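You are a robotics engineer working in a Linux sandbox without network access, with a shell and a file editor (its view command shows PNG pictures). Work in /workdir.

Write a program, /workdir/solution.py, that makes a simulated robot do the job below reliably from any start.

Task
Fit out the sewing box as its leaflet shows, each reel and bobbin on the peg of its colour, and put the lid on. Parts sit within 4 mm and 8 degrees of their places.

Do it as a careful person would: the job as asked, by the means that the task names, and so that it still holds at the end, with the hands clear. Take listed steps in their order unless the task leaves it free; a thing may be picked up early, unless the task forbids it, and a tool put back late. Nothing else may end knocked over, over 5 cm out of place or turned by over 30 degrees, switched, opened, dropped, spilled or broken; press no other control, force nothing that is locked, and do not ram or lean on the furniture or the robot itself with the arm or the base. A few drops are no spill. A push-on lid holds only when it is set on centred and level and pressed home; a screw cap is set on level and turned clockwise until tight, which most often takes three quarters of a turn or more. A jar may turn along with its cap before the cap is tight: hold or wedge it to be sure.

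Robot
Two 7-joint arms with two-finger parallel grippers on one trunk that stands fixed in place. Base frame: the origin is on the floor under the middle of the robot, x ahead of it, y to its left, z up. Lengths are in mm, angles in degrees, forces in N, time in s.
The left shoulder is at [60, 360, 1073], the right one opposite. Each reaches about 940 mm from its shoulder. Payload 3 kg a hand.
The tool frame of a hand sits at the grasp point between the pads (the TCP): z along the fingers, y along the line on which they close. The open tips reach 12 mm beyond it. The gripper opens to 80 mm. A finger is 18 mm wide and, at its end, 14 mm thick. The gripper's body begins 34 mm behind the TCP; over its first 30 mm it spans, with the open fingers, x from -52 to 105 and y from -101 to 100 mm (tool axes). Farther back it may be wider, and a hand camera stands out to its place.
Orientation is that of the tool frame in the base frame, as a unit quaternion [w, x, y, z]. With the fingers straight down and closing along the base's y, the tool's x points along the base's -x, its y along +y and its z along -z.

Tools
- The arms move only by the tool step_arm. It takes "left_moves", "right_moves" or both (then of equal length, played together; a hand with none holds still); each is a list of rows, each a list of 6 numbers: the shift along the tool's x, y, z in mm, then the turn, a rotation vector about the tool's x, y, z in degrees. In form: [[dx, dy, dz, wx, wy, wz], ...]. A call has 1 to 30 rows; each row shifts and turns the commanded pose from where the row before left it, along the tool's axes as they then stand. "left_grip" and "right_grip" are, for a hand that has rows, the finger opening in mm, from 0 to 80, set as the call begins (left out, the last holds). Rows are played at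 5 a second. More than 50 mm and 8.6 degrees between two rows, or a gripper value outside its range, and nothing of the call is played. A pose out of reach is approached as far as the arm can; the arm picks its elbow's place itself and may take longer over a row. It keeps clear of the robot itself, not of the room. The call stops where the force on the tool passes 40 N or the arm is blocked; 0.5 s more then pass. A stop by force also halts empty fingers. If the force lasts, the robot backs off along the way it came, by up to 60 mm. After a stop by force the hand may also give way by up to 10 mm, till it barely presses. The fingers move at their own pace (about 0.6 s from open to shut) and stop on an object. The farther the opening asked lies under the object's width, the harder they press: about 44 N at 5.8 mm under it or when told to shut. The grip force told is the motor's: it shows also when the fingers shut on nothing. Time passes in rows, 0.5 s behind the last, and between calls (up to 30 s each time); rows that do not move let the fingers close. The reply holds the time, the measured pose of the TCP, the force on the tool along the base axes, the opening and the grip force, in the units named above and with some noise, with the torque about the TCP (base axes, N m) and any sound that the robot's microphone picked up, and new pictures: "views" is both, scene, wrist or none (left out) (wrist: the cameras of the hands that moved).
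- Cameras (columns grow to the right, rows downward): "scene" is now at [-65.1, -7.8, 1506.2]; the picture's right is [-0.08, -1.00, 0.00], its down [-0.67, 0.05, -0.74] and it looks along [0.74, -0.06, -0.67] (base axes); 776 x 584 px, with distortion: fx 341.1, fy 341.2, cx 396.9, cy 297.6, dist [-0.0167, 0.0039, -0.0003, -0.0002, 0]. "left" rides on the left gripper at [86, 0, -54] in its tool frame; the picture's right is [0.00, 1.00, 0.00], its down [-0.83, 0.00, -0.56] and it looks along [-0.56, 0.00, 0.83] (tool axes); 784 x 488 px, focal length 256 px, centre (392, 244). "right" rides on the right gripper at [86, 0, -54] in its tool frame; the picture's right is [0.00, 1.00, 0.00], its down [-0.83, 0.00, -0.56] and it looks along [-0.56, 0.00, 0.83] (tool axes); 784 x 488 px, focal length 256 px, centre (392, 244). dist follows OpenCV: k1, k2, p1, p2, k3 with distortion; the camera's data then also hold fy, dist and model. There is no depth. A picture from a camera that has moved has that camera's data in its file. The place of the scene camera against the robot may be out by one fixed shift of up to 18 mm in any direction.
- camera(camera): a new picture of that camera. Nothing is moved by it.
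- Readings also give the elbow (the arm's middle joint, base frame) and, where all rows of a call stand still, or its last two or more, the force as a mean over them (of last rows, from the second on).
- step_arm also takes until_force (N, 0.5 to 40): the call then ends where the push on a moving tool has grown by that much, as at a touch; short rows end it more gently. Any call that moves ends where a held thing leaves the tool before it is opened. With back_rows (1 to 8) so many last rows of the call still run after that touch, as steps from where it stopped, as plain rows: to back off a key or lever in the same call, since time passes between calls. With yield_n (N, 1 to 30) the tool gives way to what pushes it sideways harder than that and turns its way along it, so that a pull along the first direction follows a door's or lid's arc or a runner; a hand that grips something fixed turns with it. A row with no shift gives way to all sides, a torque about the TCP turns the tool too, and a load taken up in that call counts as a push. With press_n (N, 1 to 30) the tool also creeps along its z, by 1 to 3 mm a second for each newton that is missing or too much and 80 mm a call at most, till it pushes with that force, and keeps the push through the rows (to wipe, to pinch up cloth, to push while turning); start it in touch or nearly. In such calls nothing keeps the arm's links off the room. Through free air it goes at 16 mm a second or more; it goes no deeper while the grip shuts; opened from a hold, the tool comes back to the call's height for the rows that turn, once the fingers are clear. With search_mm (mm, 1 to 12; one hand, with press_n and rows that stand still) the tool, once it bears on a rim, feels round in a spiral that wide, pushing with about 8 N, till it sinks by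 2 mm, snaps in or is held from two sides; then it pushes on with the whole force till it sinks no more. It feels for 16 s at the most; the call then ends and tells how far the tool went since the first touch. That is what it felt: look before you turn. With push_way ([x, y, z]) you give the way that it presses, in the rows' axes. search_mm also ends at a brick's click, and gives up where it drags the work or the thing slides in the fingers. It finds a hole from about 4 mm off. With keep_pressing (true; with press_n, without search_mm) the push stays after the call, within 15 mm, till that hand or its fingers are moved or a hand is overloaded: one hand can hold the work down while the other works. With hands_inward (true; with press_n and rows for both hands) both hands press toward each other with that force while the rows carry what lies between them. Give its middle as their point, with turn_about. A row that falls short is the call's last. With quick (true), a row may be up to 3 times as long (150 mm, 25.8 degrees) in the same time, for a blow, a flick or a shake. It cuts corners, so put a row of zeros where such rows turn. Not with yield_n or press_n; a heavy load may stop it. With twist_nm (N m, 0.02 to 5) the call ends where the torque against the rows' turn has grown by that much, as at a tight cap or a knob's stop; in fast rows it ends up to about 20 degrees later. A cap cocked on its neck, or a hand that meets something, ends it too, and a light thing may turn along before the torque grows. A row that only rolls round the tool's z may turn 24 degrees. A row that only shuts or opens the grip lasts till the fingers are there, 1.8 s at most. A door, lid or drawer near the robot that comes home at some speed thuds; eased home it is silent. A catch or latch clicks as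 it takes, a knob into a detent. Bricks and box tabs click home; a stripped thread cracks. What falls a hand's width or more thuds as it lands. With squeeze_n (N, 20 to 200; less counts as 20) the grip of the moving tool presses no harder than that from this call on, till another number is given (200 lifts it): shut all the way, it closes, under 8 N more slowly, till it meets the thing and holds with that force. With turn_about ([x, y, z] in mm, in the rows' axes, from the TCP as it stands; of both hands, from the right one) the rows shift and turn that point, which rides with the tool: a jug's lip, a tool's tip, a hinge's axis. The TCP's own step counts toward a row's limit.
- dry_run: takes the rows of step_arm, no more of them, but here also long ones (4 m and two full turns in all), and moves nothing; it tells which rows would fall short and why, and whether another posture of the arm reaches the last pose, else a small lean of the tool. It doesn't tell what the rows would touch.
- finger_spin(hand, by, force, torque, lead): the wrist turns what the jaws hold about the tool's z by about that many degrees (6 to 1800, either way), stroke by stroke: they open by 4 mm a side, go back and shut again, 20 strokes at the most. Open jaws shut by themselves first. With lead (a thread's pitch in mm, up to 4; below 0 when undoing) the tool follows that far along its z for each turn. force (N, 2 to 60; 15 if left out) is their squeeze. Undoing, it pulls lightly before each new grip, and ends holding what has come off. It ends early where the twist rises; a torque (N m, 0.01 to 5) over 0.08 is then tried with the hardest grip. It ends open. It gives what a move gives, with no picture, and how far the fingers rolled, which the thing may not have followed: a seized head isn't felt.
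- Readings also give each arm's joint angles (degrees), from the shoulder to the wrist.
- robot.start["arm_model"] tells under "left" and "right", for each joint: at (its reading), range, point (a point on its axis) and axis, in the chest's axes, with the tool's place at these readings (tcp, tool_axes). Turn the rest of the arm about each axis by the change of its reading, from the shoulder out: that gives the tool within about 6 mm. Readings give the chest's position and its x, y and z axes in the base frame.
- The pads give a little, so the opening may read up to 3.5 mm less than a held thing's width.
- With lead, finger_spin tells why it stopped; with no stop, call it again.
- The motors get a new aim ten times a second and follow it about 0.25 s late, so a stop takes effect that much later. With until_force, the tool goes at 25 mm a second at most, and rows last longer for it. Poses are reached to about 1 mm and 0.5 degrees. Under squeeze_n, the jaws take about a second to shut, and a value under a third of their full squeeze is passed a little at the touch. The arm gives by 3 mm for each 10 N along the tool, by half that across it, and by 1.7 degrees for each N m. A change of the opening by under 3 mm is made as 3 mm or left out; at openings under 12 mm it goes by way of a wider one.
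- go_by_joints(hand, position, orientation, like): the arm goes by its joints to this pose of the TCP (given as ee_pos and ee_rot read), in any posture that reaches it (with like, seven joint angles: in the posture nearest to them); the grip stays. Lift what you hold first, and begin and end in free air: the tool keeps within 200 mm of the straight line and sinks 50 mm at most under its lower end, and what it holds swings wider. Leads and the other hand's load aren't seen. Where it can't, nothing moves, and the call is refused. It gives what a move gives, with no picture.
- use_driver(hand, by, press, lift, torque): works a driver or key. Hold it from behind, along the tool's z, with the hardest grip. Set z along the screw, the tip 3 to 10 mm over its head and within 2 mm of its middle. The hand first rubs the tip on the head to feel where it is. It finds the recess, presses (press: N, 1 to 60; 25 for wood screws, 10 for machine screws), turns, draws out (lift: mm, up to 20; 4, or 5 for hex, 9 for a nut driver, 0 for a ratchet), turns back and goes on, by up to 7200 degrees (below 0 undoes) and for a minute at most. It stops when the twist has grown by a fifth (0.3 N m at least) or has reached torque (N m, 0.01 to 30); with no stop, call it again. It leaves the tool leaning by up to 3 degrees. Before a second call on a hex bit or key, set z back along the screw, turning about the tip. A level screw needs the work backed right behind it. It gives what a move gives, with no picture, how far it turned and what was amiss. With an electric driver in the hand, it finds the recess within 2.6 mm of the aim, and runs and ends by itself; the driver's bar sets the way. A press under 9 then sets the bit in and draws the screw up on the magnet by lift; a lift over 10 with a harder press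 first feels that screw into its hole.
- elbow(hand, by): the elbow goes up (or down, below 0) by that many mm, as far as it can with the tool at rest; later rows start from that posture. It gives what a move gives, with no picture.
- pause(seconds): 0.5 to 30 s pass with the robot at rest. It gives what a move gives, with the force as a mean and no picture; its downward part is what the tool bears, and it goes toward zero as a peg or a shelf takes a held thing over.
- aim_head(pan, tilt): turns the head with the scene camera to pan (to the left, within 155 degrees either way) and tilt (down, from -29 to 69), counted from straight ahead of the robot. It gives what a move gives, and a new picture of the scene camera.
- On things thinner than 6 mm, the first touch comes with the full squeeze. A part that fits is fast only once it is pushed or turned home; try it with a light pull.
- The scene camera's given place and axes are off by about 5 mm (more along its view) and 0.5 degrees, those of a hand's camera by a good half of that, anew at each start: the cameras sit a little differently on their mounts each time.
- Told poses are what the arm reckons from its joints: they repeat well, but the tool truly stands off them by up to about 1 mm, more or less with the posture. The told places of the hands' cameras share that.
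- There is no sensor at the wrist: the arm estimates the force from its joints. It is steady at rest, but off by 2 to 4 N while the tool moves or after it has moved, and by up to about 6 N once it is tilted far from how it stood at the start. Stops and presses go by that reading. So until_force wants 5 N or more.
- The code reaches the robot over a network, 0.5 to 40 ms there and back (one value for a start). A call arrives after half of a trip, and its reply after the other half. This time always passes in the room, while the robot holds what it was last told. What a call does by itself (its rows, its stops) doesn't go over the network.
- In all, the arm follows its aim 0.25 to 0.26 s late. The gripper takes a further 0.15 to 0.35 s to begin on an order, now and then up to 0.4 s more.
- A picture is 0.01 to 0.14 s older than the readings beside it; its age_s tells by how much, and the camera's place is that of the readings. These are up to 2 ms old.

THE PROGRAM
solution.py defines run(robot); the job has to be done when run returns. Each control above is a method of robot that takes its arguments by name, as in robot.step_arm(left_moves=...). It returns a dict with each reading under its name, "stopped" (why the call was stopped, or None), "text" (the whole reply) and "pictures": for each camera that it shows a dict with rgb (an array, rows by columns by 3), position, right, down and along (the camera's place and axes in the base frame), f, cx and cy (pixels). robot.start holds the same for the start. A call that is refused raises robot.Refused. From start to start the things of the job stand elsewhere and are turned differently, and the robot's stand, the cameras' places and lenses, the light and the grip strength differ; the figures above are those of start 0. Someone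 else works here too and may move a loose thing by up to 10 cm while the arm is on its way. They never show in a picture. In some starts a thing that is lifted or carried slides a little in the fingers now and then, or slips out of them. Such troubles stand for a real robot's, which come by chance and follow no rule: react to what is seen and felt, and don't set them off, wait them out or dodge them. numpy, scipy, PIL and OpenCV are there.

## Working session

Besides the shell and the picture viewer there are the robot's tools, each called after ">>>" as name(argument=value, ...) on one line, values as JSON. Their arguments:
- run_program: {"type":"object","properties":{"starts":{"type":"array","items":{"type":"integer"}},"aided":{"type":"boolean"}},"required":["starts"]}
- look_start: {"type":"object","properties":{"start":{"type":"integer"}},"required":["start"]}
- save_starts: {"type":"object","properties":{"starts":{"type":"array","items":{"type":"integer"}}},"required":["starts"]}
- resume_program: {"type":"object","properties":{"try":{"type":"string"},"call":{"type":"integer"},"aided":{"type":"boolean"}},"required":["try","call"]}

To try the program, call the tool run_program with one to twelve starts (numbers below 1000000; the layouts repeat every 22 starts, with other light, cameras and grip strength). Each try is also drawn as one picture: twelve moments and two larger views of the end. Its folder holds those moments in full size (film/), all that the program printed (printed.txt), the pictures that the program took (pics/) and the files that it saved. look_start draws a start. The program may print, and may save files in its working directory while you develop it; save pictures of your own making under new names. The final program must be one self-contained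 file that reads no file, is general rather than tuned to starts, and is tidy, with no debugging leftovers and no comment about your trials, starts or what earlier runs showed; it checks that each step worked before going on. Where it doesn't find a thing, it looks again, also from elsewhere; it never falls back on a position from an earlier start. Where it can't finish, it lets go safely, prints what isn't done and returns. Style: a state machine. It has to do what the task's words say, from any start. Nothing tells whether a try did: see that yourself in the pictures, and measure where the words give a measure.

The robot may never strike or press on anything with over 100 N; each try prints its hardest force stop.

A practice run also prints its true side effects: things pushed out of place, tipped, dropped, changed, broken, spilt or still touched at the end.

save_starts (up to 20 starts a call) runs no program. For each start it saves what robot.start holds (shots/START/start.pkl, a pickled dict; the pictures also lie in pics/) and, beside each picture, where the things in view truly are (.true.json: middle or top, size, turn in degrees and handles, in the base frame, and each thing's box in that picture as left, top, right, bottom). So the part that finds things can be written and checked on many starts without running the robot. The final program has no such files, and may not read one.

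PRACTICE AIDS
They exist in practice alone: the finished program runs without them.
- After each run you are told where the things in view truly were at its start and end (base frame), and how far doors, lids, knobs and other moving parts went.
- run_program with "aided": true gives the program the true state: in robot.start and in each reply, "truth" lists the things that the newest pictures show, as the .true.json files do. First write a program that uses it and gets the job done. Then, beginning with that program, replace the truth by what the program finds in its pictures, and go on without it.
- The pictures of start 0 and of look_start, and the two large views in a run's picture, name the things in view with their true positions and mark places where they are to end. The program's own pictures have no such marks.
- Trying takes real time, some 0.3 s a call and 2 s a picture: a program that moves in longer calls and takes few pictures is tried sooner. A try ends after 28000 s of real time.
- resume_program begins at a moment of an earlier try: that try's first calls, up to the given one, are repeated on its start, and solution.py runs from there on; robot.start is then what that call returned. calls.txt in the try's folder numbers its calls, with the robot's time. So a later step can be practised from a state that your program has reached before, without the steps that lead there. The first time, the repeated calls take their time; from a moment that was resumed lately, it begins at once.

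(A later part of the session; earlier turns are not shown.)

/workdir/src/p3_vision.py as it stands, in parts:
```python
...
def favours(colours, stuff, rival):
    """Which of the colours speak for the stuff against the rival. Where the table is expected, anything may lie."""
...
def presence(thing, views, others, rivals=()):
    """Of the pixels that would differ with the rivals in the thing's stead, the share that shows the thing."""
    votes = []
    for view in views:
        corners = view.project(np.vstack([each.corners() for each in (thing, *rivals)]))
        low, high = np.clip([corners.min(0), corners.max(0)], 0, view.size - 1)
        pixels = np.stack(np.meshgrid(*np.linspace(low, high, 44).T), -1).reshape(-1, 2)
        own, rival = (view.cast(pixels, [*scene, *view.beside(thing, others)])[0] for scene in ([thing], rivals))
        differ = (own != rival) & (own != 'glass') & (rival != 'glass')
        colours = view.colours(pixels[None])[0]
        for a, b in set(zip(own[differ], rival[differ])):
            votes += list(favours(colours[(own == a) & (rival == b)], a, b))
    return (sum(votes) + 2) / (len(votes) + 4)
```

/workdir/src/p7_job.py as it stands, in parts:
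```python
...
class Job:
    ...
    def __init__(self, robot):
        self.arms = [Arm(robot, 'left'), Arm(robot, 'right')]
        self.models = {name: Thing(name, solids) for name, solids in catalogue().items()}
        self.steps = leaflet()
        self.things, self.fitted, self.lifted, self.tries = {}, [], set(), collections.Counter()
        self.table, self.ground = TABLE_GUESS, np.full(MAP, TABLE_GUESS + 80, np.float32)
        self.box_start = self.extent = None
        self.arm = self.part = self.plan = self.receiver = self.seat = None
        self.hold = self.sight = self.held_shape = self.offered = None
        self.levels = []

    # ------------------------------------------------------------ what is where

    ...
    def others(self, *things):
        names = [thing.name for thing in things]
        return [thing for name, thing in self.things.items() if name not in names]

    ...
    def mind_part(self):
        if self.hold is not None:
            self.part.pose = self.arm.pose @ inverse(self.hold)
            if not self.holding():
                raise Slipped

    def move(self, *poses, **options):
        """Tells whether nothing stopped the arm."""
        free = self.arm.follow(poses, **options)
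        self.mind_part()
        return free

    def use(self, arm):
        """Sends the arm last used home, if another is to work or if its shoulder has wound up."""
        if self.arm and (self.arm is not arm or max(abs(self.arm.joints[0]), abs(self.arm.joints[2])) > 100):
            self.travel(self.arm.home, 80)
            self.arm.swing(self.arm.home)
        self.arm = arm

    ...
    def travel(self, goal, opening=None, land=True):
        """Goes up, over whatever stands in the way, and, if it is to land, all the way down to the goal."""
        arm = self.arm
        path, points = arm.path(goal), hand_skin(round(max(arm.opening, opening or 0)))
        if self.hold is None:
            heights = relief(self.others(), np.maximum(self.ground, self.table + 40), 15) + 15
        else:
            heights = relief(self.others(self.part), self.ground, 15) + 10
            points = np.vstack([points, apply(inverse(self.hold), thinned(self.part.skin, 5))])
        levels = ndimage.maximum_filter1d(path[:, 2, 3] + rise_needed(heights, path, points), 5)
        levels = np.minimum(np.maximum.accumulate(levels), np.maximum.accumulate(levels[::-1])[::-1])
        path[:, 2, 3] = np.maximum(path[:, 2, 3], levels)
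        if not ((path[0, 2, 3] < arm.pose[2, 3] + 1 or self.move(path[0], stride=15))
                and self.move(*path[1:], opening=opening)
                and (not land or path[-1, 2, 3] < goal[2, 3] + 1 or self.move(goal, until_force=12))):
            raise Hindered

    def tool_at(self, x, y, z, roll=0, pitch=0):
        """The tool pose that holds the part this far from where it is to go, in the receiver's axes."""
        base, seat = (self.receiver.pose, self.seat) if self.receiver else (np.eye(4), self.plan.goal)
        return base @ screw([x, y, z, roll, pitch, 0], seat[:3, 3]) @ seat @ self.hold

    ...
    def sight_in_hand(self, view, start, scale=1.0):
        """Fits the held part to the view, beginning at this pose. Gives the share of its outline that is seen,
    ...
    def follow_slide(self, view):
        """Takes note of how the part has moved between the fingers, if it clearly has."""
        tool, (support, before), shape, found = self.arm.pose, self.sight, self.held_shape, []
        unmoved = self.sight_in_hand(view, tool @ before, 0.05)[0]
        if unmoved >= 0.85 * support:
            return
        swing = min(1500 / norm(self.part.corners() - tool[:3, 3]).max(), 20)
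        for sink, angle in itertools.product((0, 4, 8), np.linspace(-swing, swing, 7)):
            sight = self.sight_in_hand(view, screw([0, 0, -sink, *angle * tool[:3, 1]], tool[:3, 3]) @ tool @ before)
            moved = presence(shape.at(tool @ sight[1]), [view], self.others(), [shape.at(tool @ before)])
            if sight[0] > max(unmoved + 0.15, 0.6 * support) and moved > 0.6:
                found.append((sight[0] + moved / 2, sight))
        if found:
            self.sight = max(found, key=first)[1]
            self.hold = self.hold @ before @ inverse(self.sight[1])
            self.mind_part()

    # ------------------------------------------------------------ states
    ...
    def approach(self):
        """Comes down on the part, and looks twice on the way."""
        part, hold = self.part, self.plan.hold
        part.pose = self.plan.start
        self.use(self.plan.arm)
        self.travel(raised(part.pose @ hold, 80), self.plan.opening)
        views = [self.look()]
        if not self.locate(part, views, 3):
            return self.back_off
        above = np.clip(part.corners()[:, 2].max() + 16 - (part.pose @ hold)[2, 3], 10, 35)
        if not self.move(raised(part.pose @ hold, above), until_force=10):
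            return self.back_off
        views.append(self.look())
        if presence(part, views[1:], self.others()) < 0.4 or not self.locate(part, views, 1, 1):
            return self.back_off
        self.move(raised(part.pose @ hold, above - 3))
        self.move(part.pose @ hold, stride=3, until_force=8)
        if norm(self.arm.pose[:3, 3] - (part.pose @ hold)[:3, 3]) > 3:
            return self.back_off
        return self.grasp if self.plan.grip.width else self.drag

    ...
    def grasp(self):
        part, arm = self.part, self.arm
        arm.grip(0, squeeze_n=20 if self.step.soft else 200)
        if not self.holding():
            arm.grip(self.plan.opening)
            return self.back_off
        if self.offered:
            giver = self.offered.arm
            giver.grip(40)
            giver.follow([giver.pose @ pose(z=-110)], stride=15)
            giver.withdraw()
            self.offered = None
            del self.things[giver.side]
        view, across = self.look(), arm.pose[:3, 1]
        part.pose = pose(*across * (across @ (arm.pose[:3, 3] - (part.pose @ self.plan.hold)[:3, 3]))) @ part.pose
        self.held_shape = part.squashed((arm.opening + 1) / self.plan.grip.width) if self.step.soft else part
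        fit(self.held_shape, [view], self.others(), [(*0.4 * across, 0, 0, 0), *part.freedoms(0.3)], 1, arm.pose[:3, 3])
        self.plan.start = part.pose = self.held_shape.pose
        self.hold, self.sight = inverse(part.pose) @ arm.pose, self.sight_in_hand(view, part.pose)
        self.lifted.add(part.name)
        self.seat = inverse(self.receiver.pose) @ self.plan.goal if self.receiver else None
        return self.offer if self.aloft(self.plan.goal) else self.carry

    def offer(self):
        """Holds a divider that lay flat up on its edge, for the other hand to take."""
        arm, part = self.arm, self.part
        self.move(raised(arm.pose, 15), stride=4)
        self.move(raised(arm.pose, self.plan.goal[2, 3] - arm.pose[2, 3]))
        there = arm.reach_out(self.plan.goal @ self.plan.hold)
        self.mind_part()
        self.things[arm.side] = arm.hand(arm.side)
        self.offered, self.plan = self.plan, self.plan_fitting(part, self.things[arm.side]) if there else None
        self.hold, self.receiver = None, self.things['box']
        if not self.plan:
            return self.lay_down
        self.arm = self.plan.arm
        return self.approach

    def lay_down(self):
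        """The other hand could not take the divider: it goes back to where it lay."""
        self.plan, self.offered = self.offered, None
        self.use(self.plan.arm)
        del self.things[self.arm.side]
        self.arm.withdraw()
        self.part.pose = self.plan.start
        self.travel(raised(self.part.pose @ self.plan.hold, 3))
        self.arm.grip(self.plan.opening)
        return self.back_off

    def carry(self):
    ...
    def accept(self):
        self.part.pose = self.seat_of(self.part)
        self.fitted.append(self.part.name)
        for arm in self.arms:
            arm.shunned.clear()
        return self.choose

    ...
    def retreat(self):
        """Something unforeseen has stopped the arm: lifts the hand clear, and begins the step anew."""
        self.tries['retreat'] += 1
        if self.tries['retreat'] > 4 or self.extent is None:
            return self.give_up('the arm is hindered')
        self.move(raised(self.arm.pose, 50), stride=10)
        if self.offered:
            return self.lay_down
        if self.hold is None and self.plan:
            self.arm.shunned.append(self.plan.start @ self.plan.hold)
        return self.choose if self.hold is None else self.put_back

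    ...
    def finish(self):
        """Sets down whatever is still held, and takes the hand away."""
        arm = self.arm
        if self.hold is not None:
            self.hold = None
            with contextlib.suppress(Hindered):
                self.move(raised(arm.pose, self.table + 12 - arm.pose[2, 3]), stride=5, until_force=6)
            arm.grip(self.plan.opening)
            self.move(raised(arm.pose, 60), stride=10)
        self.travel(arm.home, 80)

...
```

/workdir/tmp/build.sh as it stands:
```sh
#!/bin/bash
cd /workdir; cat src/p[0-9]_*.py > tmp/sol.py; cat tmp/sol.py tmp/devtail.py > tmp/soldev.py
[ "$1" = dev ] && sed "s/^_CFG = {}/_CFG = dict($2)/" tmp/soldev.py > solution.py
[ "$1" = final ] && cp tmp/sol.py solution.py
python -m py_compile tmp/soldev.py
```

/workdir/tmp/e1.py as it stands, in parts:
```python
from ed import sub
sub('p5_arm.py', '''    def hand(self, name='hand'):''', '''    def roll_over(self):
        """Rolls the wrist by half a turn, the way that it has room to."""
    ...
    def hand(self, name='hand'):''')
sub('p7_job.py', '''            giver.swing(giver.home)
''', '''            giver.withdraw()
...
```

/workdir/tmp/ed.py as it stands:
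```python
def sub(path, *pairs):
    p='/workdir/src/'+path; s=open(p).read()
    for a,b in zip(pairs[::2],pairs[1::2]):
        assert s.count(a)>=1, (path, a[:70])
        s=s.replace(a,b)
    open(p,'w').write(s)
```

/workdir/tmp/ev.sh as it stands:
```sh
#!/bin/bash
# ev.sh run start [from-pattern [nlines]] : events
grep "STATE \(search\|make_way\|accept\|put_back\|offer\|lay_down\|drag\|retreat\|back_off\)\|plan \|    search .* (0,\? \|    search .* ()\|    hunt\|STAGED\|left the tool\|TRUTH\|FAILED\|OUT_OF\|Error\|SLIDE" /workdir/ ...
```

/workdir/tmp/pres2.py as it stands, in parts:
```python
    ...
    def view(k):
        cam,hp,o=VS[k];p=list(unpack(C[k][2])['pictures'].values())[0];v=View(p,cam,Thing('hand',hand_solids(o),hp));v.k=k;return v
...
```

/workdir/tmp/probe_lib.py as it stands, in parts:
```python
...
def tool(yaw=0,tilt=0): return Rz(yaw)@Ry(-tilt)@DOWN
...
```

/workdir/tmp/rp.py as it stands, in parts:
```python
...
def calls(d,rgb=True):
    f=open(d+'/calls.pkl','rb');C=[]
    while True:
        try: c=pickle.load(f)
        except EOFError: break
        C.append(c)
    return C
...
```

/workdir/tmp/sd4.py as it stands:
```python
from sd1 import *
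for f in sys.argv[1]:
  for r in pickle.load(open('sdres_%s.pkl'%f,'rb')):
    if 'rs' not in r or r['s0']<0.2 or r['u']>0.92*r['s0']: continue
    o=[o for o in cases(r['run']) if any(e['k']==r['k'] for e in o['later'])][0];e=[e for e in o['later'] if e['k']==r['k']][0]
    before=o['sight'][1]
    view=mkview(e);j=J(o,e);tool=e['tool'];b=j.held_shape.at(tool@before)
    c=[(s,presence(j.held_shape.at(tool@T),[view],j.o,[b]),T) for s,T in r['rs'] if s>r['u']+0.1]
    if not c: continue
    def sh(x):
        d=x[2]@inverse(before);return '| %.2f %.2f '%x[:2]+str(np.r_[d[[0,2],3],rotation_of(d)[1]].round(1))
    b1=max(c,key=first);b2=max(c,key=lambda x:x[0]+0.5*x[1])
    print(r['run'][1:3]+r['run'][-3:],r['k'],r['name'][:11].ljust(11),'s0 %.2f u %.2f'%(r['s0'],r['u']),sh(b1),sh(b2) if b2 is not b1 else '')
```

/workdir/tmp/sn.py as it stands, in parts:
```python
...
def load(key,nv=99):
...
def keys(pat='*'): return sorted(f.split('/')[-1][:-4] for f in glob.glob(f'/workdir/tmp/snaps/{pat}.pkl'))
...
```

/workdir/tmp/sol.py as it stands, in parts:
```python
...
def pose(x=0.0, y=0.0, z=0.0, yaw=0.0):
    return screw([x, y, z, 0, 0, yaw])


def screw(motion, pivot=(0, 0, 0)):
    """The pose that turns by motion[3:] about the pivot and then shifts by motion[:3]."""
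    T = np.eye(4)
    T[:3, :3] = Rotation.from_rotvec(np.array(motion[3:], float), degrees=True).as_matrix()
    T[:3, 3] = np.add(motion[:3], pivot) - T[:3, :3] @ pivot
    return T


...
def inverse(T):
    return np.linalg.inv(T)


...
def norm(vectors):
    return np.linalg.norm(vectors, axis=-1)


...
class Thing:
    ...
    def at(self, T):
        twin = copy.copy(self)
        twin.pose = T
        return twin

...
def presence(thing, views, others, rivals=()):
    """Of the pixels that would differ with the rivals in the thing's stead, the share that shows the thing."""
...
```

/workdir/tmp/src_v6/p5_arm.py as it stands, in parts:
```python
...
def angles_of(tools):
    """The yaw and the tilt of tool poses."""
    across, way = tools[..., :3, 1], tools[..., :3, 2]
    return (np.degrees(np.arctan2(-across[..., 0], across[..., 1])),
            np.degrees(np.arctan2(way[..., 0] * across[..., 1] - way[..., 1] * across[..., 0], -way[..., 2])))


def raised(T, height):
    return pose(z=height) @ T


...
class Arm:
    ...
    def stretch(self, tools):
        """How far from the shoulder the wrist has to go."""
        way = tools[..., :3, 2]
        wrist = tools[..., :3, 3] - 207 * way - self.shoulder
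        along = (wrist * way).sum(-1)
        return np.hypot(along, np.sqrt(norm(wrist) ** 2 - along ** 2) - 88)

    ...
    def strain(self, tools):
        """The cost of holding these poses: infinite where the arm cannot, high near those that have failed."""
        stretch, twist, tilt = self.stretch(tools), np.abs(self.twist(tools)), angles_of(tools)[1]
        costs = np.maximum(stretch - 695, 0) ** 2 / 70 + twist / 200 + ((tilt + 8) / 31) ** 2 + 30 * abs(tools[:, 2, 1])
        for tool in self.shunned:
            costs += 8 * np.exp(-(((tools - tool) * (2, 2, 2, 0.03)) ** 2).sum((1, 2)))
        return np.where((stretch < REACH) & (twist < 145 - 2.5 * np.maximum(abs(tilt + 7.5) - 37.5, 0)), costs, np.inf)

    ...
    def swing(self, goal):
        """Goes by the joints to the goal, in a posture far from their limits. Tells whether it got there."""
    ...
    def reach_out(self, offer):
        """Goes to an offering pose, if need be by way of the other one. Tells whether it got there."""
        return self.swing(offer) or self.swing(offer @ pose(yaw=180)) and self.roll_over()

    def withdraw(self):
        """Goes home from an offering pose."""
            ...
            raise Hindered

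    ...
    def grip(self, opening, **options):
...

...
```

View /workdir/tmp/a.png

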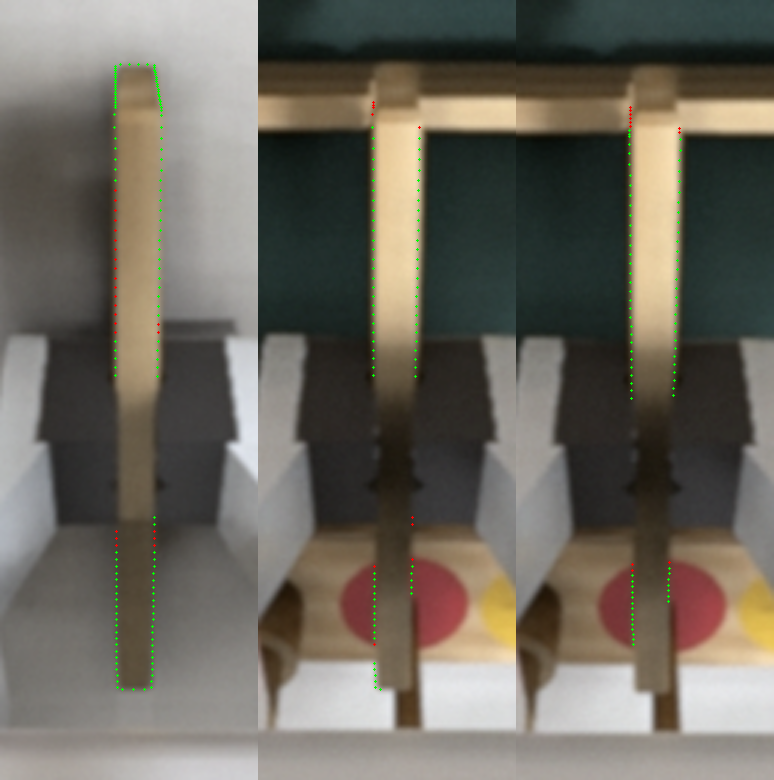

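```bash
cd /workdir/tmp; export OMP_NUM_THREADS=1; cat > e4.py <<'E'
from ed import sub
sub('p3_vision.py','''    """Of the pixels that would differ with the rivals in the thing's stead, the share that shows the thing."""
''','''    """Of the pixels that would differ with the rivals in the thing's stead, the share that shows the thing.

    Slivers no wider than the blur do not count.
    """
''','''        colours = view.colours(pixels[None])[0]
        for a, b in set(zip(own[differ], rival[differ])):
            votes += list(favours(colours[(own == a) & (rival == b)], a, b))
''','''        blur = np.rint(2.5 * 44 / np.maximum(high - low, 5)[::-1]).astype(int).clip(1)
        differ = ndimage.binary_opening(differ.reshape(44, 44), np.ones(blur)).ravel()
        colours = view.colours(pixels[None])[0]
        for a, b in set(zip(own[differ], rival[differ])):
            votes += list(favours(colours[differ & (own == a) & (rival == b)], a, b))
''')
E
python e4.py; ./build.sh; python sd4.py abc | sed 's/  */ /g; s/\[ /[/g; s/ \]/]/g' | grep -v "red reel s0 0.67\|bobb"
```

```text
17t46 385 thimble s0 0.77 u 0.19 | 0.69 0.93 [0.8 1.9 -6.3] 
17t46 387 thimble s0 0.77 u 0.31 | 0.77 0.79 [0.7 2.5 -6.5] 
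17t46 410 pincushion s0 0.69 u 0.39 | 0.56 0.75 [0.1 0.6 5.2] 
17t46 452 button tin s0 0.65 u 0.59 | 0.83 0.52 [1.2 -2.3 5.9] 
17t47 312 needle case s0 0.83 u 0.49 | 0.60 0.82 [-0.2 -0.1 -6.8] 
17t47 475 lid s0 0.60 u 0.54 | 0.74 0.83 [-0.5 1. 0.1] 
17t47 491 lid s0 0.60 u 0.50 | 0.75 0.84 [-0.4 1.1 0.] 
17t47 493 lid s0 0.60 u 0.52 | 0.75 0.87 [-0.2 0.7 -0.4] 
17t48 151 second shor s0 0.95 u 0.83 | 0.98 0.44 [0.7 4.8 5.8] | 0.96 0.76 [0.5 2.7 0.2]
17t48 153 second shor s0 0.95 u 0.81 | 0.96 0.97 [0.5 2.7 0.3] 
17t48 197 red reel s0 0.71 u 0.56 | 0.68 0.69 [0.2 0.4 1.2] 
17t48 199 red reel s0 0.71 u 0.61 | 0.75 0.87 [-0. 0.2 -1.3] 
17t48 385 needle case s0 0.91 u 0.18 | 0.74 0.99 [1.2 6.5 0.3] 
17t48 387 needle case s0 0.91 u 0.12 | 0.67 0.90 [1.2 6.6 0.3] 
17t48 480 button tin s0 0.97 u 0.71 | 0.92 0.46 [1.6 -2. 4.2] | 0.92 0.70 [0.8 0.4 -4.8]
17t48 482 button tin s0 0.97 u 0.76 | 0.90 0.61 [1.3 -0.8 0.1] 
17t49 157 yellow reel s0 0.65 u 0.51 | 0.61 0.68 [0.2 0.2 1.2] 
17t49 338 button tin s0 0.57 u 0.50 | 0.94 0.75 [1.3 -1.1 2.] 
17t49 363 needle case s0 0.33 u 0.29 | 0.49 0.58 [-0. 0.9 6.8] 
17t50 66 long divide s0 0.87 u 0.72 | 0.99 0.84 [0. 0.1 5.8] 
17t50 68 long divide s0 0.87 u 0.65 | 0.84 0.26 [0.6 2.3 6.2] | 0.84 0.44 [0. 0.1 6.1]
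17t50 110 second shor s0 0.90 u 0.61 | 0.97 0.02 [0.1 0.4 6.7] 
17t50 112 second shor s0 0.90 u 0.68 | 0.97 0.04 [0.2 0.6 6.7] 
17t50 120 second shor s0 0.90 u 0.70 | 0.97 0.05 [0.2 0.6 6.7] 
17t50 410 thimble s0 0.84 u 0.30 | 0.68 0.86 [0.3 0.8 0.1] 
17t50 412 thimble s0 0.84 u 0.42 | 0.79 0.81 [0.5 0.8 -0.2] 
17t50 436 pincushion s0 0.52 u 0.40 | 0.51 0.59 [-0.7 0.7 -1.4] 
17t52 369 pincushion s0 0.60 u 0.51 | 0.65 0.59 [-0.4 -0.9 4.9] 
17t52 413 button tin s0 0.68 u 0.58 | 0.70 0.59 [0.8 -1.9 5.9] 
18t55 72 long divide s0 0.98 u 0.86 | 0.96 0.67 [0.5 2.2 1.7] 
18t55 77 long divide s0 0.98 u 0.62 | 0.96 0.89 [-0. 0.9 -1.1] 
18t55 79 long divide s0 0.98 u 0.57 | 0.93 0.88 [0.7 1.6 -0.3] 
18t58 48 long divide s0 0.71 u 0.32 | 0.71 0.66 [-0. 8.4 5.7] 
18t58 50 long divide s0 0.71 u 0.41 | 0.75 0.38 [0.9 8.8 5.9] | 0.62 0.89 [0.3 4.3 -8.1]
21t59 124 rack s0 0.77 u 0.16 | 0.74 0.93 [-0.9 0.1 6.] 
21t59 126 rack s0 0.77 u 0.12 | 0.74 0.91 [-0.9 0.1 6.1] | 0.74 0.93 [-0.9 0.2 6.1]
21t61 88 second shor s0 0.90 u 0.65 | 0.96 0.02 [-0. 2.1 6.5] 
21t61 90 second shor s0 0.90 u 0.66 | 0.97 0.01 [0.5 2.7 12.2] 
21t61 170 red reel s0 0.77 u 0.57 | 0.72 0.62 [0.6 0.5 2.1] | 0.72 0.65 [0.9 0.4 2.2]
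21t61 172 red reel s0 0.77 u 0.61 | 0.74 0.65 [0.8 0.4 2.2] 
21t62 572 pincushion s0 0.68 u 0.48 | 0.59 0.87 [0.1 -0. 4.3] 
22t64 66 first short s0 0.69 u 0.57 | 0.74 0.11 [0.1 0.3 6.2] 
22t64 68 first short s0 0.69 u 0.63 | 0.73 0.09 [0.8 4. 13.2] 
24rt6 109 long divide s0 0.99 u 0.69 | 0.97 0.14 [0.2 0.8 1.4] 
24rt6 180 first short s0 0.82 u 0.67 | 0.94 0.18 [-0.9 3.4 20.2] | 0.92 0.24 [-0.2 1. 19.6]
24rt6 182 first short s0 0.82 u 0.67 | 0.89 0.29 [0.2 -0.9 6.8] 
24rt6 208 first short s0 0.82 u 0.53 | 0.69 0.02 [-0.1 0.4 13.] | 0.67 0.27 [-0.6 4. 19.9]
```

```bash
cd /workdir; L=runs/024_start12/log.txt; awk '/STATE offer/{on=1} on' $L | grep -v "^    search\|TRUTH" | sed 's/  */ /g' | cut -c1-150 | head -24;  L=runs/024_start1/log.txt; awk '/STATE offer/{on=1} on' $L | grep -v "^    search\|TRUTH" | sed 's/  */ /g' | cut -c1-150 | head -10; grep -n "go_by_joints" runs/024_start1/calls.txt | tail -5 | cut -c1-250
```

```text
STATE offer first short divider
 #158 l 5 t354 [639.3, 185.1, 767.4] F [-0.1, -0.6, -1.2] o 20.9 
 #159 l 10 t357 [639.1, 184.8, 989.3] F [0.4, -0.5, -2.3] o 20.9 
 #160 r 0 {'hand': 'left', 'position': [620.0, 0.0, 1000.0], 'orientation': [-0.2008291762011786, 0.2008291762011784, -0.6779879364607868, 0.677987936
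STATE approach first short divider
 plan right cost 14.9 fall 0.0 pick [-147.2 -20.03] 479 place [179.89 -20. ] 661 hold [ 0. 10. 25.] open 15 lean 0>0>0 roll -0.00 0.00 to box
 #161 r 30 {'right_grip': 15.0} t367 [598.0, -88.9, 1093.4] F [0.7, 0.6, 0.1] o 14.8 
 #162 r 7 {'right_grip': 15.0} t369 [589.7, -32.4, 1128.9] F [0.1, -0.1, -1.2] o 14.8 
 #163 r 3 {'until_force': 12} t372 [588.7, -32.9, 1093.0] F [-1.0, 1.3, 0.4] o 14.8 
 #164 r 1 {'views': 'wrist'} t372 [588.8, -33.0, 1093.2] F [-0.9, 1.3, 0.3] o 14.8 
 fit first short divider [164] sup 0.30 at [596.12 -26.79 989.11] d [-0.48 0.96 0. ] [ 0. 0. -1.15]
 fit first short divider [164] sup 0.33 at [596.85 -27.69 989.11] d [0.25 0.07 0. ] [0. 0. 1.74]
STATE back_off first short divider
 #165 r 7 t374 [589.2, -32.9, 1152.2] F [-0.5, 1.9, -0.6] o 14.8 
STATE lay_down first short divider
 #166 r 30 {'right_grip': 80.0} t381 [640.4, -373.1, 1039.0] F [0.5, -1.4, 0.8] o 79.6 
 #167 r 6 {'right_grip': 80.0} t383 [649.0, -430.3, 1019.7] F [-0.3, 0.2, 1.3] o 79.6 
 #168 r 0 {'hand': 'right', 'position': [650.0, -430.0, 1020.0], 'orientation': [0.0, 0.0, 1.0, 0.0], 'like': [0.0, 15.0, 0.0, 120.0, 0.0, 55.0, 0.0]}
 #169 r 0 {'hand': 'left', 'position': [650.0, 430.0, 1020.0], 'orientation': [0.0, 0.0, 1.0, 0.0], 'like': [0.0, 15.0, 0.0, 120.0, 0.0, 55.0, 0.0]} t
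 #170 l 20 t392 [638.8, 184.2, 807.8] F [0.4, 0.0, 0.1] o 20.9 
 #171 l 4 {'until_force': 12} t395 [638.7, 183.9, 755.6] F [0.3, -0.8, -0.8] o 20.9 
 #172 l 6 {'left_grip': 32.0} t397 [638.8, 183.9, 755.6] F [0.3, -0.4, -0.6] o 31.9 
STATE back_off first short divider
 #173 l 7 t399 [638.3, 183.5, 816.4] F [1.3, -0.5, -1.3] o 31.9 
STATE offer first short divider
 #122 r 5 t272 [720.6, 95.6, 806.3] F [0.1, -0.3, -1.3] o 20.9 
 #123 r 9 t275 [719.4, 95.3, 988.7] F [0.5, -0.1, 0.0] o 20.9 
STATE lay_down first short divider
 #124 r 0 {'hand': 'right', 'position': [650.0, -430.0, 1020.0], 'orientation': [0.0, 0.0, 1.0, 0.0], 'like': [0.0, 15.0, 0.0, 120.0, 0.0, 55.0, 0.0]}
 #125 r 30 t285 [722.0, 95.1, 816.4] F [1.0, 0.2, 0.7] o 20.9 
 #126 r 1 t286 [722.0, 94.9, 816.6] F [1.1, 0.0, 0.8] o 20.9 
 #127 r 2 {'until_force': 12} t288 [721.8, 95.7, 794.4] F [0.5, 0.3, 0.8] o 20.9 
 #128 r 6 {'right_grip': 32.0} t290 [721.8, 96.0, 795.5] F [0.7, 0.6, 0.7] o 31.9 
STATE back_off first short divider
117:117 254.1 s go_by_joints
128:128 278.4 s go_by_joints
152:152 350.2 s go_by_joints
200:200 482.5 s go_by_joints
251:251 578.0 s go_by_joints
```

```bash
cd /workdir/tmp; cat > e4.py <<'E'
from ed import sub
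sub('p7_job.py','''        tool, (support, before), shape, found = self.arm.pose, self.sight, self.held_shape, []
''','''        tool, (support, before), shape = self.arm.pose, self.sight, self.held_shape
''','''        for sink, angle in itertools.product((0, 4, 8), np.linspace(-swing, swing, 7)):
            sight = self.sight_in_hand(view, screw([0, 0, -sink, *angle * tool[:3, 1]], tool[:3, 3]) @ tool @ before)
            moved = presence(shape.at(tool @ sight[1]), [view], self.others(), [shape.at(tool @ before)])
            if sight[0] > max(unmoved + 0.15, 0.6 * support) and moved > 0.6:
                found.append((sight[0] + moved / 2, sight))
        if found:
            self.sight = max(found, key=first)[1]
            self.hold = self.hold @ before @ inverse(self.sight[1])
            self.mind_part()
''','''        sights = [self.sight_in_hand(view, screw([0, 0, -sink, *angle * tool[:3, 1]], tool[:3, 3]) @ tool @ before)
                  for sink in (0, 4, 8) for angle in np.linspace(-swing, swing, 7)]
        least = max(unmoved + 0.15, 0.6 * support, max(map(first, sights)) - 0.06)
        moved, sight = max(((presence(shape.at(tool @ sight[1]), [view], self.others(), [shape.at(tool @ before)]), sight)
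                            for sight in sights if sight[0] > least), key=first, default=(0, None))
        if moved > 0.6:
            self.hold, self.sight = self.hold @ before @ inverse(sight[1]), sight
            self.mind_part()
''')
E
python e4.py; ./build.sh; cat > pic.py <<'E'
import sys,pickle,cv2,numpy as np
run,st=sys.argv[1:3];ks=[int(k) for k in sys.argv[3:]];f=open(f'/workdir/runs/{run}_start{st}/calls.pkl','rb');ims=[]
for k in range(max(ks)+1):
    n,kw,r=pickle.load(f)
    if k in ks:
        for p in r['pictures'].values(): ims.append(cv2.imdecode(p['rgb'],1)[...,::-1])
        print(k,[(t['name'],t['centre'],t['yaw'],t['tilt']) for t in r.get('truth',[]) if t['centre'][2]>900])
cv2.imwrite('/workdir/tmp/a.png',np.vstack(ims))
E
python pic.py 024 12 164
```

```text
164 [('short divider', [596.0, -28.0, 1000.0], 33.0, 0)]
```

View /workdir/tmp/a.png

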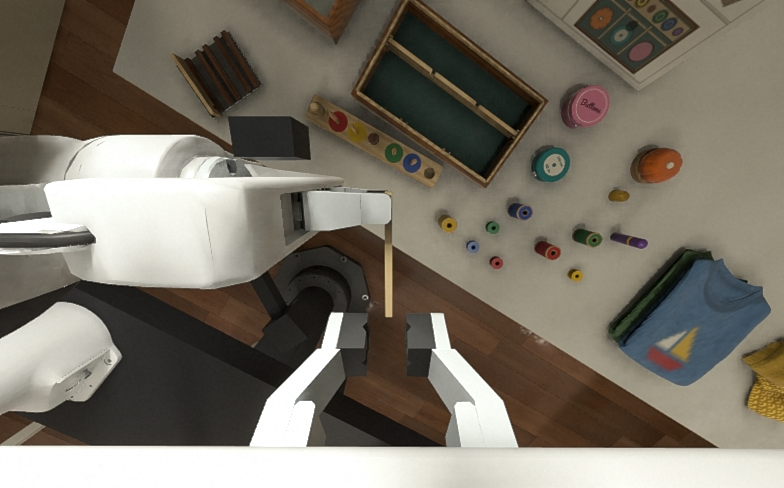

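```bash
cd /workdir; for s in 12 19; do L=runs/024_start$s/log.txt; echo == $s; grep -v "^    search\|TRUTH\|    fit" $L | tac | awk '{print} /STATE offer/{exit}' | tac | sed "s/  */ /g; s/'orientation.*'like.*]}//; s/ F \[.*\] o / o /" | cut -c1-130 | head -24; done; echo; tmp/ev.sh 024 19 . 300 | grep -v "^ search \|^back_off\|TRUTH" | sed 's/ hold .* lean/ lean/; s/ roll.* to/ to/' | cut -c1-105 | head -50
```

```text
== 12
STATE offer first short divider
 #360 r 5 t883 [595.2, 190.0, 768.2] o 20.9 
 #361 r 10 t885 [595.4, 189.8, 989.2] o 20.9 
 #362 r 0 {'hand': 'right', 'position': [620.0, -1.7763568394002505e-15, 1000.0],  t890 [620.5, -0.2, 999.8] o 20.9 
STATE approach first short divider
 plan left cost 20.4 fall 0.0 pick [-32.89 -10.44] 691 place [179.87 -10. ] 648 hold [ 0. 20. 22.] open 15 lean 0>0>0 roll 0.00 0.
 #363 l 26 {'left_grip': 15.0} t896 [672.4, -5.8, 1129.9] o 14.8 OUT_OF_REACH
STATE retreat first short divider
 #364 l 7 t896 [671.9, -4.6, 1134.9] o 14.8 OUT_OF_REACH
STATE retreat first short divider
 #365 l 7 t897 [670.5, -4.7, 1138.6] o 14.8 OUT_OF_REACH
STATE retreat first short divider
 #366 l 7 t898 [669.6, -3.7, 1141.2] o 14.8 OUT_OF_REACH
STATE retreat first short divider
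 #367 l 7 t899 [669.3, -3.2, 1143.0] o 14.8 OUT_OF_REACH
STATE retreat first short divider
FAILED first short divider the arm is hindered
STATE finish first short divider
 #368 l 24 {'left_grip': 80.0} t904 [651.5, 429.7, 1020.2] o 80.0 
END 1 {'long divider': 2, 'first short divider': 8, ('first short divider', 'first short divider'): 7, 'retreat': 5}
== 19
STATE offer second short divider
 #580 l 5 t1469 [668.5, 150.5, 769.2] o 21.2 
 #581 l 10 t1472 [668.3, 150.1, 989.0] o 21.2 
 #582 r 0 {'hand': 'left', 'position': [620.0, -1.7763568394002505e-15, 1000.0],  t1476 [650.1, -429.6, 1019.8] o 80.0 
 #583 l 27 t1482 [620.1, 0.2, 999.8] o 21.2 
STATE approach second short divider
 plan right cost 3.8 fall 0.0 pick [ 28.18 -14.48] 705 place [-179.93 -15. ] 613 hold [ 0. 20. 22.] open 15 lean 1>0>0 roll 0.00 0
 #584 r 25 {'right_grip': 15.0} t1487 [673.7, 5.0, 1088.3] o 15.4 OUT_OF_REACH
STATE retreat second short divider
 #585 r 7 t1488 [671.4, 4.0, 1095.6] o 15.4 OUT_OF_REACH
STATE retreat second short divider
 #586 r 7 t1489 [670.3, 4.1, 1098.3] o 15.4 OUT_OF_REACH
STATE retreat second short divider
 #587 r 7 t1490 [670.3, 3.0, 1102.8] o 15.4 OUT_OF_REACH
STATE retreat second short divider
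 #588 r 7 t1490 [669.1, 3.3, 1103.9] o 15.4 OUT_OF_REACH
STATE retreat second short divider
FAILED second short divider the arm is hindered
STATE finish second short divider
 #589 r 24 {'right_grip': 80.0} t1496 [648.1, -430.3, 1020.1] o 79.5 
END 2 {'long divider': 2, 'first short divider': 11, ('first short divider', 'first short divider'): 10, 'second short divider': 7

 #42 l 19 t95 [720.2, 127.8, 814.6]  STAGED
search_again long divider
 hunt long divider 3 [719.8 134.9 779.3] 135 lean 171 0.76 11s
 hunt long divider 5 [717.2 141.2 779.3] 16 lean 15 0.93 5s
 plan left cost 7.1 pick [-74.41 28.93] 580 place [-89.98 15.] 705 lean 15>0>0 to bo
accept long divider
 plan left cost 1.3 pick [-55.69 -5.] 512 place [0.03 -5.] 695 lean 0>0>0 to box
 #92 l 16 t202 [651.6, 215.3, 803.4]  STAGED
search_again first short divider
 hunt first short divider 3 [647.6 217.6 752.6] 24 lean 88 0.87 3s
 hunt first short divider 5 [647.7 217.5 753.2] 24 lean 87 0.86 5s
make_way first short divider
 plan left cost 0.4 pick [-90. -5.] 528 place [-90. -5.] 546 lean 87>87>87 roll -0.00 -0.00 t
drag first short divider
search_again first short divider
 hunt first short divider 3 [652.3 196.8 745.9] 24 lean 90 0.85 3s
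 hunt first short divider 5 [651.8 193.5 751.2] 17 lean 95 0.85 4s
make_way first short divider
 plan left cost 0.4 pick [-50. -10.] 563 place [-5. -10.] 596 lean 95>95>95 to 
drag first short divider
search_again first short divider
 hunt first short divider 3 [662.5 191.4 745.7] 27 lean 85 0.87 3s
 hunt first short divider 5 [660.6 189.9 750.5] 23 lean 95 0.86 5s
make_way first short divider
 plan left cost 0.2 pick [-80. -10.] 560 place [-35. -10.] 590 lean 95>95>95 to
drag first short divider
search_again first short divider
 hunt first short divider 3 [671.3 193.1 749.4] 29 lean 91 0.90 3s
 hunt first short divider 5 [670.7 192. 751.] 29 lean 95 0.88 5s
make_way first short divider
 plan left cost 0.2 pick [-80. -10.] 568 place [-35. -10.] 592 lean 95>95>95 roll -0.00 -0.00 
drag first short divider
search_again first short divider
 hunt first short divider 3 [675.8 193.6 749.2] 33 lean 91 0.90 3s
 hunt first short divider 5 [675.2 192.4 750.5] 32 lean 92 0.90 5s
make_way first short divider
 plan left cost 0.2 pick [-80. -10.] 573 place [-35. -10.] 593 lean 92>92>92 roll -0.00 -0.00 
drag first short divider
search_again first short divider
 hunt first short divider 3 [676.8 195.3 746.2] 40 lean 90 0.85 3s
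 hunt first short divider 5 [676.6 193.8 750.1] 34 lean 90 0.90 4s
make_way first short divider
 plan left cost 0.2 pick [-80. -10.] 574 place [-35. -10.] 593 lean 90>90>90 roll 0.00 0.00 t
drag first short divider
search_again first short divider
 hunt first short divider 3 [679.4 196.9 747.6] 39 lean 83 0.88 3s
 hunt first short divider 5 [679. 195.7 750.6] 36 lean 94 0.89 5s
make_way first short divider
 plan left cost 0.2 pick [-80. -10.] 575 place [-35. -10.] 596 lean 94>94>94 roll -0.00 -0.00 
drag first short divider
```

```bash
cd /workdir/tmp; cat > e4.py <<'E'
from ed import sub
sub('p5_arm.py','''        stretch, twist, tilt = self.stretch(tools), np.abs(self.twist(tools)), angles_of(tools)[1]
''','''        stretch = np.maximum(self.stretch(tools), self.stretch(raised(tools, 110)))
        twist, tilt = np.abs(self.twist(tools)), angles_of(tools)[1]
''','''        """The cost of holding these poses: infinite''','''        """The cost of coming down to these poses: infinite''',
'''        """Goes to an offering pose, if need be by way of the other one. Tells whether it got there."""
''','''        """Goes from home to an offering pose, if need be by way of the other one. Tells whether it got there."""
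        self.swing(self.home)
''')
sub('p7_job.py','''            return self.back_off
        self.move(raised(part.pose @ hold, above - 3))
        self.move(part.pose @ hold, stride=3, until_force=8)
        if norm(self.arm.pose[:3, 3] - (part.pose @ hold)[:3, 3]) > 3:
            return self.back_off
''','''            return self.back_off
        self.move(raised(part.pose @ hold, above - 3))
        return self.descend

    def descend(self):
        goal = self.part.pose @ self.plan.hold
        self.move(goal, stride=3, until_force=8)
        if norm(self.arm.pose[:3, 3] - goal[:3, 3]) > 3:
            return self.back_off
''','''        self.move(raised(arm.pose, self.plan.goal[2, 3] - arm.pose[2, 3]))
        there =''','''        self.travel(arm.home)
        there =''','''        self.arm = self.plan.arm
        return self.approach

''','''        self.arm, part.pose = self.plan.arm, self.plan.start
        self.travel(raised(part.pose @ self.plan.hold, 30), self.plan.opening)
        return self.descend

''','''        self.plan, self.offered = self.offered, None
        self.use(self.plan.arm)
        del self.things[self.arm.side]
        self.arm.withdraw()
        self.part.pose = self.plan.start
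        self.travel(raised(self.part.pose @ self.plan.hold, 3))
        self.arm.grip(self.plan.opening)
        return self.back_off
''','''        self.use(self.offered.arm)
        self.arm.withdraw()
        self.take_back()
        self.arm.shunned.append(self.plan.start @ self.plan.hold)
        return self.put_back
''','''    def tool_at(self''','''    def take_back(self):
        """The divider that was offered is the giver's again."""
        self.arm, self.plan, self.hold, self.offered = self.offered.arm, self.offered, self.offered.hold, None
        del self.things[self.arm.side]

    def tool_at(self''','''        self.move(raised(self.arm.pose, 50), stride=10)
        if self.offered:''','''        with contextlib.suppress(Hindered):
            self.move(raised(self.arm.pose, 50), stride=10)
        if self.offered:''','''        arm = self.arm
        if self.hold is not None:
            self.hold = None
''','''        if self.offered:
            self.take_back()
        arm = self.arm
        if self.hold is not None:
            self.hold = None
''','''        self.fitted.append(self.part.name)
''','''        self.fitted.append(self.part.name)
        self.tries['retreat'] = 0
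''','''            giver.withdraw()
            self.offered = None
            del self.things[giver.side]
''','''            self.offered = None
            del self.things[giver.side]
            giver.withdraw()
''')
E
python e4.py; ./build.sh; L=../runs/024_start19/log.txt; awk '/STATE drag/{n++} n==2' $L | grep "#\|TRUTH" | sed 's/  */ /g' | cut -c1-150 | head -8; grep -B8 "STATE drag" $L | grep views | sed -n 2p; grep -A12 "STATE search_again first" $L | grep views | head -3 | cut -c1-60; cat chain.py | head -40
```

```text
 #142 l 26 {'until_force': 5} t342 [652.3, 193.2, 764.8] F [2.5, -0.5, -0.2] o 9.9 STOP stopped in row 15 (left hand): the force on the tool changed 
 TRUTH short divider [652.0, 194.0, 750.0] -64.0 tilt 88
 #143 l 26 {'press_n': 5} t348 [678.2, 187.6, 761.9] F [-0.7, 0.3, 4.8] o 10.1 
 TRUTH short divider [661.0, 190.0, 750.0] -59.0 tilt 80
 #144 l 7 t350 [677.9, 187.1, 780.1] F [-0.1, -1.5, -2.6] o 9.9 
 TRUTH short divider [661.0, 190.0, 749.0] -59.0 tilt 90
 #145 l 4 {'left_grip': 80.0} t351 [677.8, 187.1, 838.4] F [2.1, -0.1, -0.7] o 79.8 
 #146 l 7 {'left_grip': 80.0} t353 [658.8, 256.6, 898.1] F [-0.2, -0.6, -2.8] o 79.8 
  #113 l 1 {'views': 'wrist'} t261 [648.0, 217.8, 791.9] F [1.0, 0.5, -1.5] o 10.4  
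  #95 l 1 {'views': 'wrist'} t206 [633.1, 285.6, 899.9] F [-
  #97 l 1 {'views': 'wrist'} t209 [691.8, 215.1, 900.2] F [0
  #99 l 1 {'views': 'wrist'} t212 [631.8, 145.5, 900.0] F [1
from sn import *
import resource
class R: start=pickle.load(open('/workdir/shots/0/start.pkl','rb'))
def settle(job,p):
    t=job.part.at(job.part.at(p.goal).levelled()); h=relief(job.others(t),job.ground,0); f=rise_needed(h,np.eye(4)[None],apply(t.pose,t.skin))[0]
    return raised(t.pose,f-(1.5 if t.corners()[:,2].min()+f<job.table+3 else 3.5))
def chain(job,name,n=6):
    job.arms=[Arm(R(),'left'),Arm(R(),'right')]; job.arm=job.arms[0]; job.tries['draw']=9; out=[]
    for _ in range(n):
        t0=time.process_time(); st=job.choose()
        if st.__name__=='make_way': st=st()
        if st.__name__!='approach': out.append('FAIL %.0fs'%(time.process_time()-t0)); return False,out
        p=job.plan; a,b=p.start@p.hold,p.goal@p.hold
        kind='FIT' if job.receiver else 'drag%.0f,%.0f'%(norm(job.part.at(p.goal).place-job.part.place),yaw_of(p.goal@inverse(p.start))) if not p.grip.width else 'offer' if p.goal[2,3]>890 else ('' if job.part.name==name else job.part.name[:6])+'w%d'%p.grip.width
        if job.receiver: out.append('FIT'); return True,out
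        out.append('%s c%.0f %.0f>%.0f L%.0f>%.0f%s%s %.0fs'%(kind,p.cost,angles_of(a)[1],angles_of(b)[1],lean_of(p.goal),lean_of(p.rest),' R%.1f/%.1f'%(a[2,1],b[2,1]) if max(abs(a[2,1]),abs(b[2,1]))>0.1 and kind!='offer' else '','!' if p.opening<p.grip.width+8 else '',time.process_time()-t0))
        if kind=='offer': return True,out
        job.part.pose=job.part.at(p.rest).squared() if p.grip.width else settle(job,p)
    return False,out
if __name__=='__main__':
    import io,contextlib,os
    ks=[k for k in keys(sys.argv[3] if len(sys.argv)>3 else '*') if not (k.startswith('021_62') and 600<int(k[-3:])<770)][int(sys.argv[1])::int(sys.argv[2])]
    for k in ks:
        f=f'snaps/{k}.found'
        job,views,t,S=load(k,0 if os.path.exists(f) else 3); part=job.part
        if not os.path.exists(f): pickle.dump(job.find_again(part,views),open(f,'wb'))
        sc,at=pickle.load(open(f,'rb')); del views
        if sc<0.6: print(k,part.name,'not found %.2f'%sc); continue
        part.pose=at; job.map_ground(); job.steps={n:s for n,s in job.steps.items() if n in job.fitted or n==part.name or list(job.steps).index(n)>list(job.steps).index(part.name)}
        loc=apply(inverse(job.things['box'].pose),part.place); inbox=abs(loc[0])<72 and abs(loc[1])<122
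        head='%s %s %s z%.0f L%.0f'%(k[1:],''.join(w[0] for w in part.name.split()),'box(%.0f,%.0f)'%tuple(loc[:2]) if inbox else 'tab',loc[2],lean_of(at))
        with contextlib.redirect_stdout(io.StringIO()): ok,out=chain(job,part.name)
        if out!=['FIT']: print(head,'|',' | '.join(out),flush=True)
    print('peak MB',resource.getrusage(resource.RUSAGE_SELF).ru_maxrss//1024)
```

```bash
cd /workdir/tmp; cat synth.py | cut -c1-220; cat > d5.py <<'E'
from chain import *
import io,contextlib
k=[k for k in keys('*')][0]
from dev import *
E
```

```text
from chain import *
import plansim, io, contextlib
def case(layout,name,seed):
    job=plansim.setup(layout); plansim.sim(job,name)
    for _ in range(3):
        if job.choose().__name__!='draw_box': break
        d=job.room_to_draw()[0]
        for t in job.assembly(): t.pose=pose(-d)@t.pose
    job.tries.clear(); part=job.part=job.things[name]; rng=np.random.default_rng(seed); a,b=part.place,job.seat_of(part)[:3,3]
    h=relief(job.others(part),np.full_like(job.ground,job.table),0); ya,yb=yaw_of(part.pose),yaw_of(job.seat_of(part))
    for _ in range(300):
        u=rng.random(); turn=rng.choice([t for t in part.turns if t and not(name in SLOTS and t==180)] or [0])
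        c=a+(b-a)*u+rng.normal(0,25,3); yaw=rng.uniform(0,360) if part.round else ya+wrap(yb-ya)*u+rng.normal(0,20)
        T=pose(*c[:2],0,yaw)@part.rest(turn,job.table); pts=apply(T,part.skin)*(1,1,0)
        if rise_needed(h,np.eye(4)[None],pts)[0]<job.table+1: part.pose=part.at(T).squared(); job.map_ground(); return job
if __name__=='__main__':
    names=sys.argv[1].split(','); par=int(sys.argv[2]); N=int(sys.argv[3])
    for i in range(par,N,2):
        name=[n for n in leaflet() if names[i//2%len(names)] in n][0]; job=case(i*7%22,name,i)
        if not job: continue
        head='%d %s %s L%.0f'%(i,''.join(w[0] for w in name.split()),job.part.place[:2].round(),lean_of(job.part.pose))
        with contextlib.redirect_stdout(io.StringIO()): ok,out=chain(job,name)
        print(head,'OK' if ok else 'BAD','|',' | '.join(out),flush=True)
```

```bash
cd /workdir/tmp; export OMP_NUM_THREADS=1; sed -i "s/        if kind=='offer': return True,out/        if kind=='offer':\n            g=Thing(p.arm.side,hand_solids(22),p.goal@p.hold);q=job.plan_fitting(job.part.at(p.goal),g);out.append('%s take c%.0f yaw %.0f st %.0f'%(p.arm.side[0],q.cost,angles_of(q.start@q.hold)[0],q.arm.stretch(q.start@q.hold)));return True,out/" chain.py; (timeout 500 python synth.py first,second,long 0 24 > d_a.txt 2>&1 & timeout 500 python synth.py first,second,long 1 24 > d_b.txt 2>&1; wait); cat d_a.txt d_b.txt | sed 's/ [0-9]*s |/ |/g' | cut -c1-190
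```

```text
0 fsd [731. 164.] L90 BAD | FAIL 11s
2 ssd [624. 141.] L90 OK | w22 c1 -15>-15 L90>90 | offer c3 0>135 L0>90 | r take c13 yaw 147 st 505
4 ld [717. 183.] L90 OK | offer c11 15>135 L0>90 | r take c10 yaw -48 st 444
6 fsd [645. 131.] L90 OK | w22 c1 0>0 L90>90 | offer c4 5>135 L0>90 | l take c17 yaw 28 st 447
8 ssd [617. 185.] L90 OK | w22 c1 0>0 L90>90 | offer c3 0>135 L0>90 | r take c3 yaw 147 st 486
10 ld [749. 222.] L90 BAD | FAIL 10s
12 fsd [731. 162.] L90 OK | drag4,45 c1 -0>0 L90>90 | offer c10 -15>135 L0>90 | r take c5 yaw -18 st 654
14 ssd [644. 142.] L90 OK | drag4,45 c4 0>0 L90>90 | w22 c1 0>-0 L90>90 | offer c3 0>135 L0>90 | r take c21 yaw 147 st 479
16 ld [749. 227.] L90 BAD | FAIL 11s
18 fsd [698. 152.] L90 OK | w22 c18 -15>-15 L90>90 | offer c10 -5>135 L0>90 | r take c3 yaw 152 st 452
20 ssd [671. 189.] L90 OK | w22 c2 -10>-10 L90>90 | offer c9 -0>135 L0>90 | r take c5 yaw 147 st 462
22 ld [729. 240.] L90 BAD | FAIL 11s
1 fsd [728. 171.] L90 BAD | FAIL 12s
3 ssd [651. 132.] L90 OK | offer c3 -0>135 L0>90 | l take c3 yaw -147 st 486
5 ld [677. 193.] L90 OK | offer c4 5>135 L0>90 | r take c7 yaw -38 st 471
7 fsd [645. 153.] L90 OK | w22 c2 0>0 L90>90 | offer c22 5>135 L0>90! | l take c3 yaw -152 st 452
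9 ssd [656. 158.] L90 OK | w22 c2 0>-0 L90>90 | offer c22 -5>135 L0>90 | l take c2 yaw -142 st 480
11 ld [705. 234.] L90 BAD | FAIL 21s
13 fsd [653. 173.] L90 OK | offer c7 -15>135 L0>90 | r take c6 yaw -18 st 654
15 ssd [648. 164.] L90 OK | offer c3 0>135 L0>90 | l take c3 yaw -147 st 462
17 ld [736. 230.] L90 BAD | FAIL 14s
19 fsd [719. 157.] L90 OK | w22 c2 0>-0 L90>90 | offer c9 5>135 L0>90 | r take c14 yaw 142 st 498
21 ssd [641.  36.] L90 OK | w22 c0 0>0 L90>90 | offer c22 10>135 L0>90! | l take c6 yaw -157 st 437
23 ld [743. 228.] L90 BAD | FAIL 13s
```

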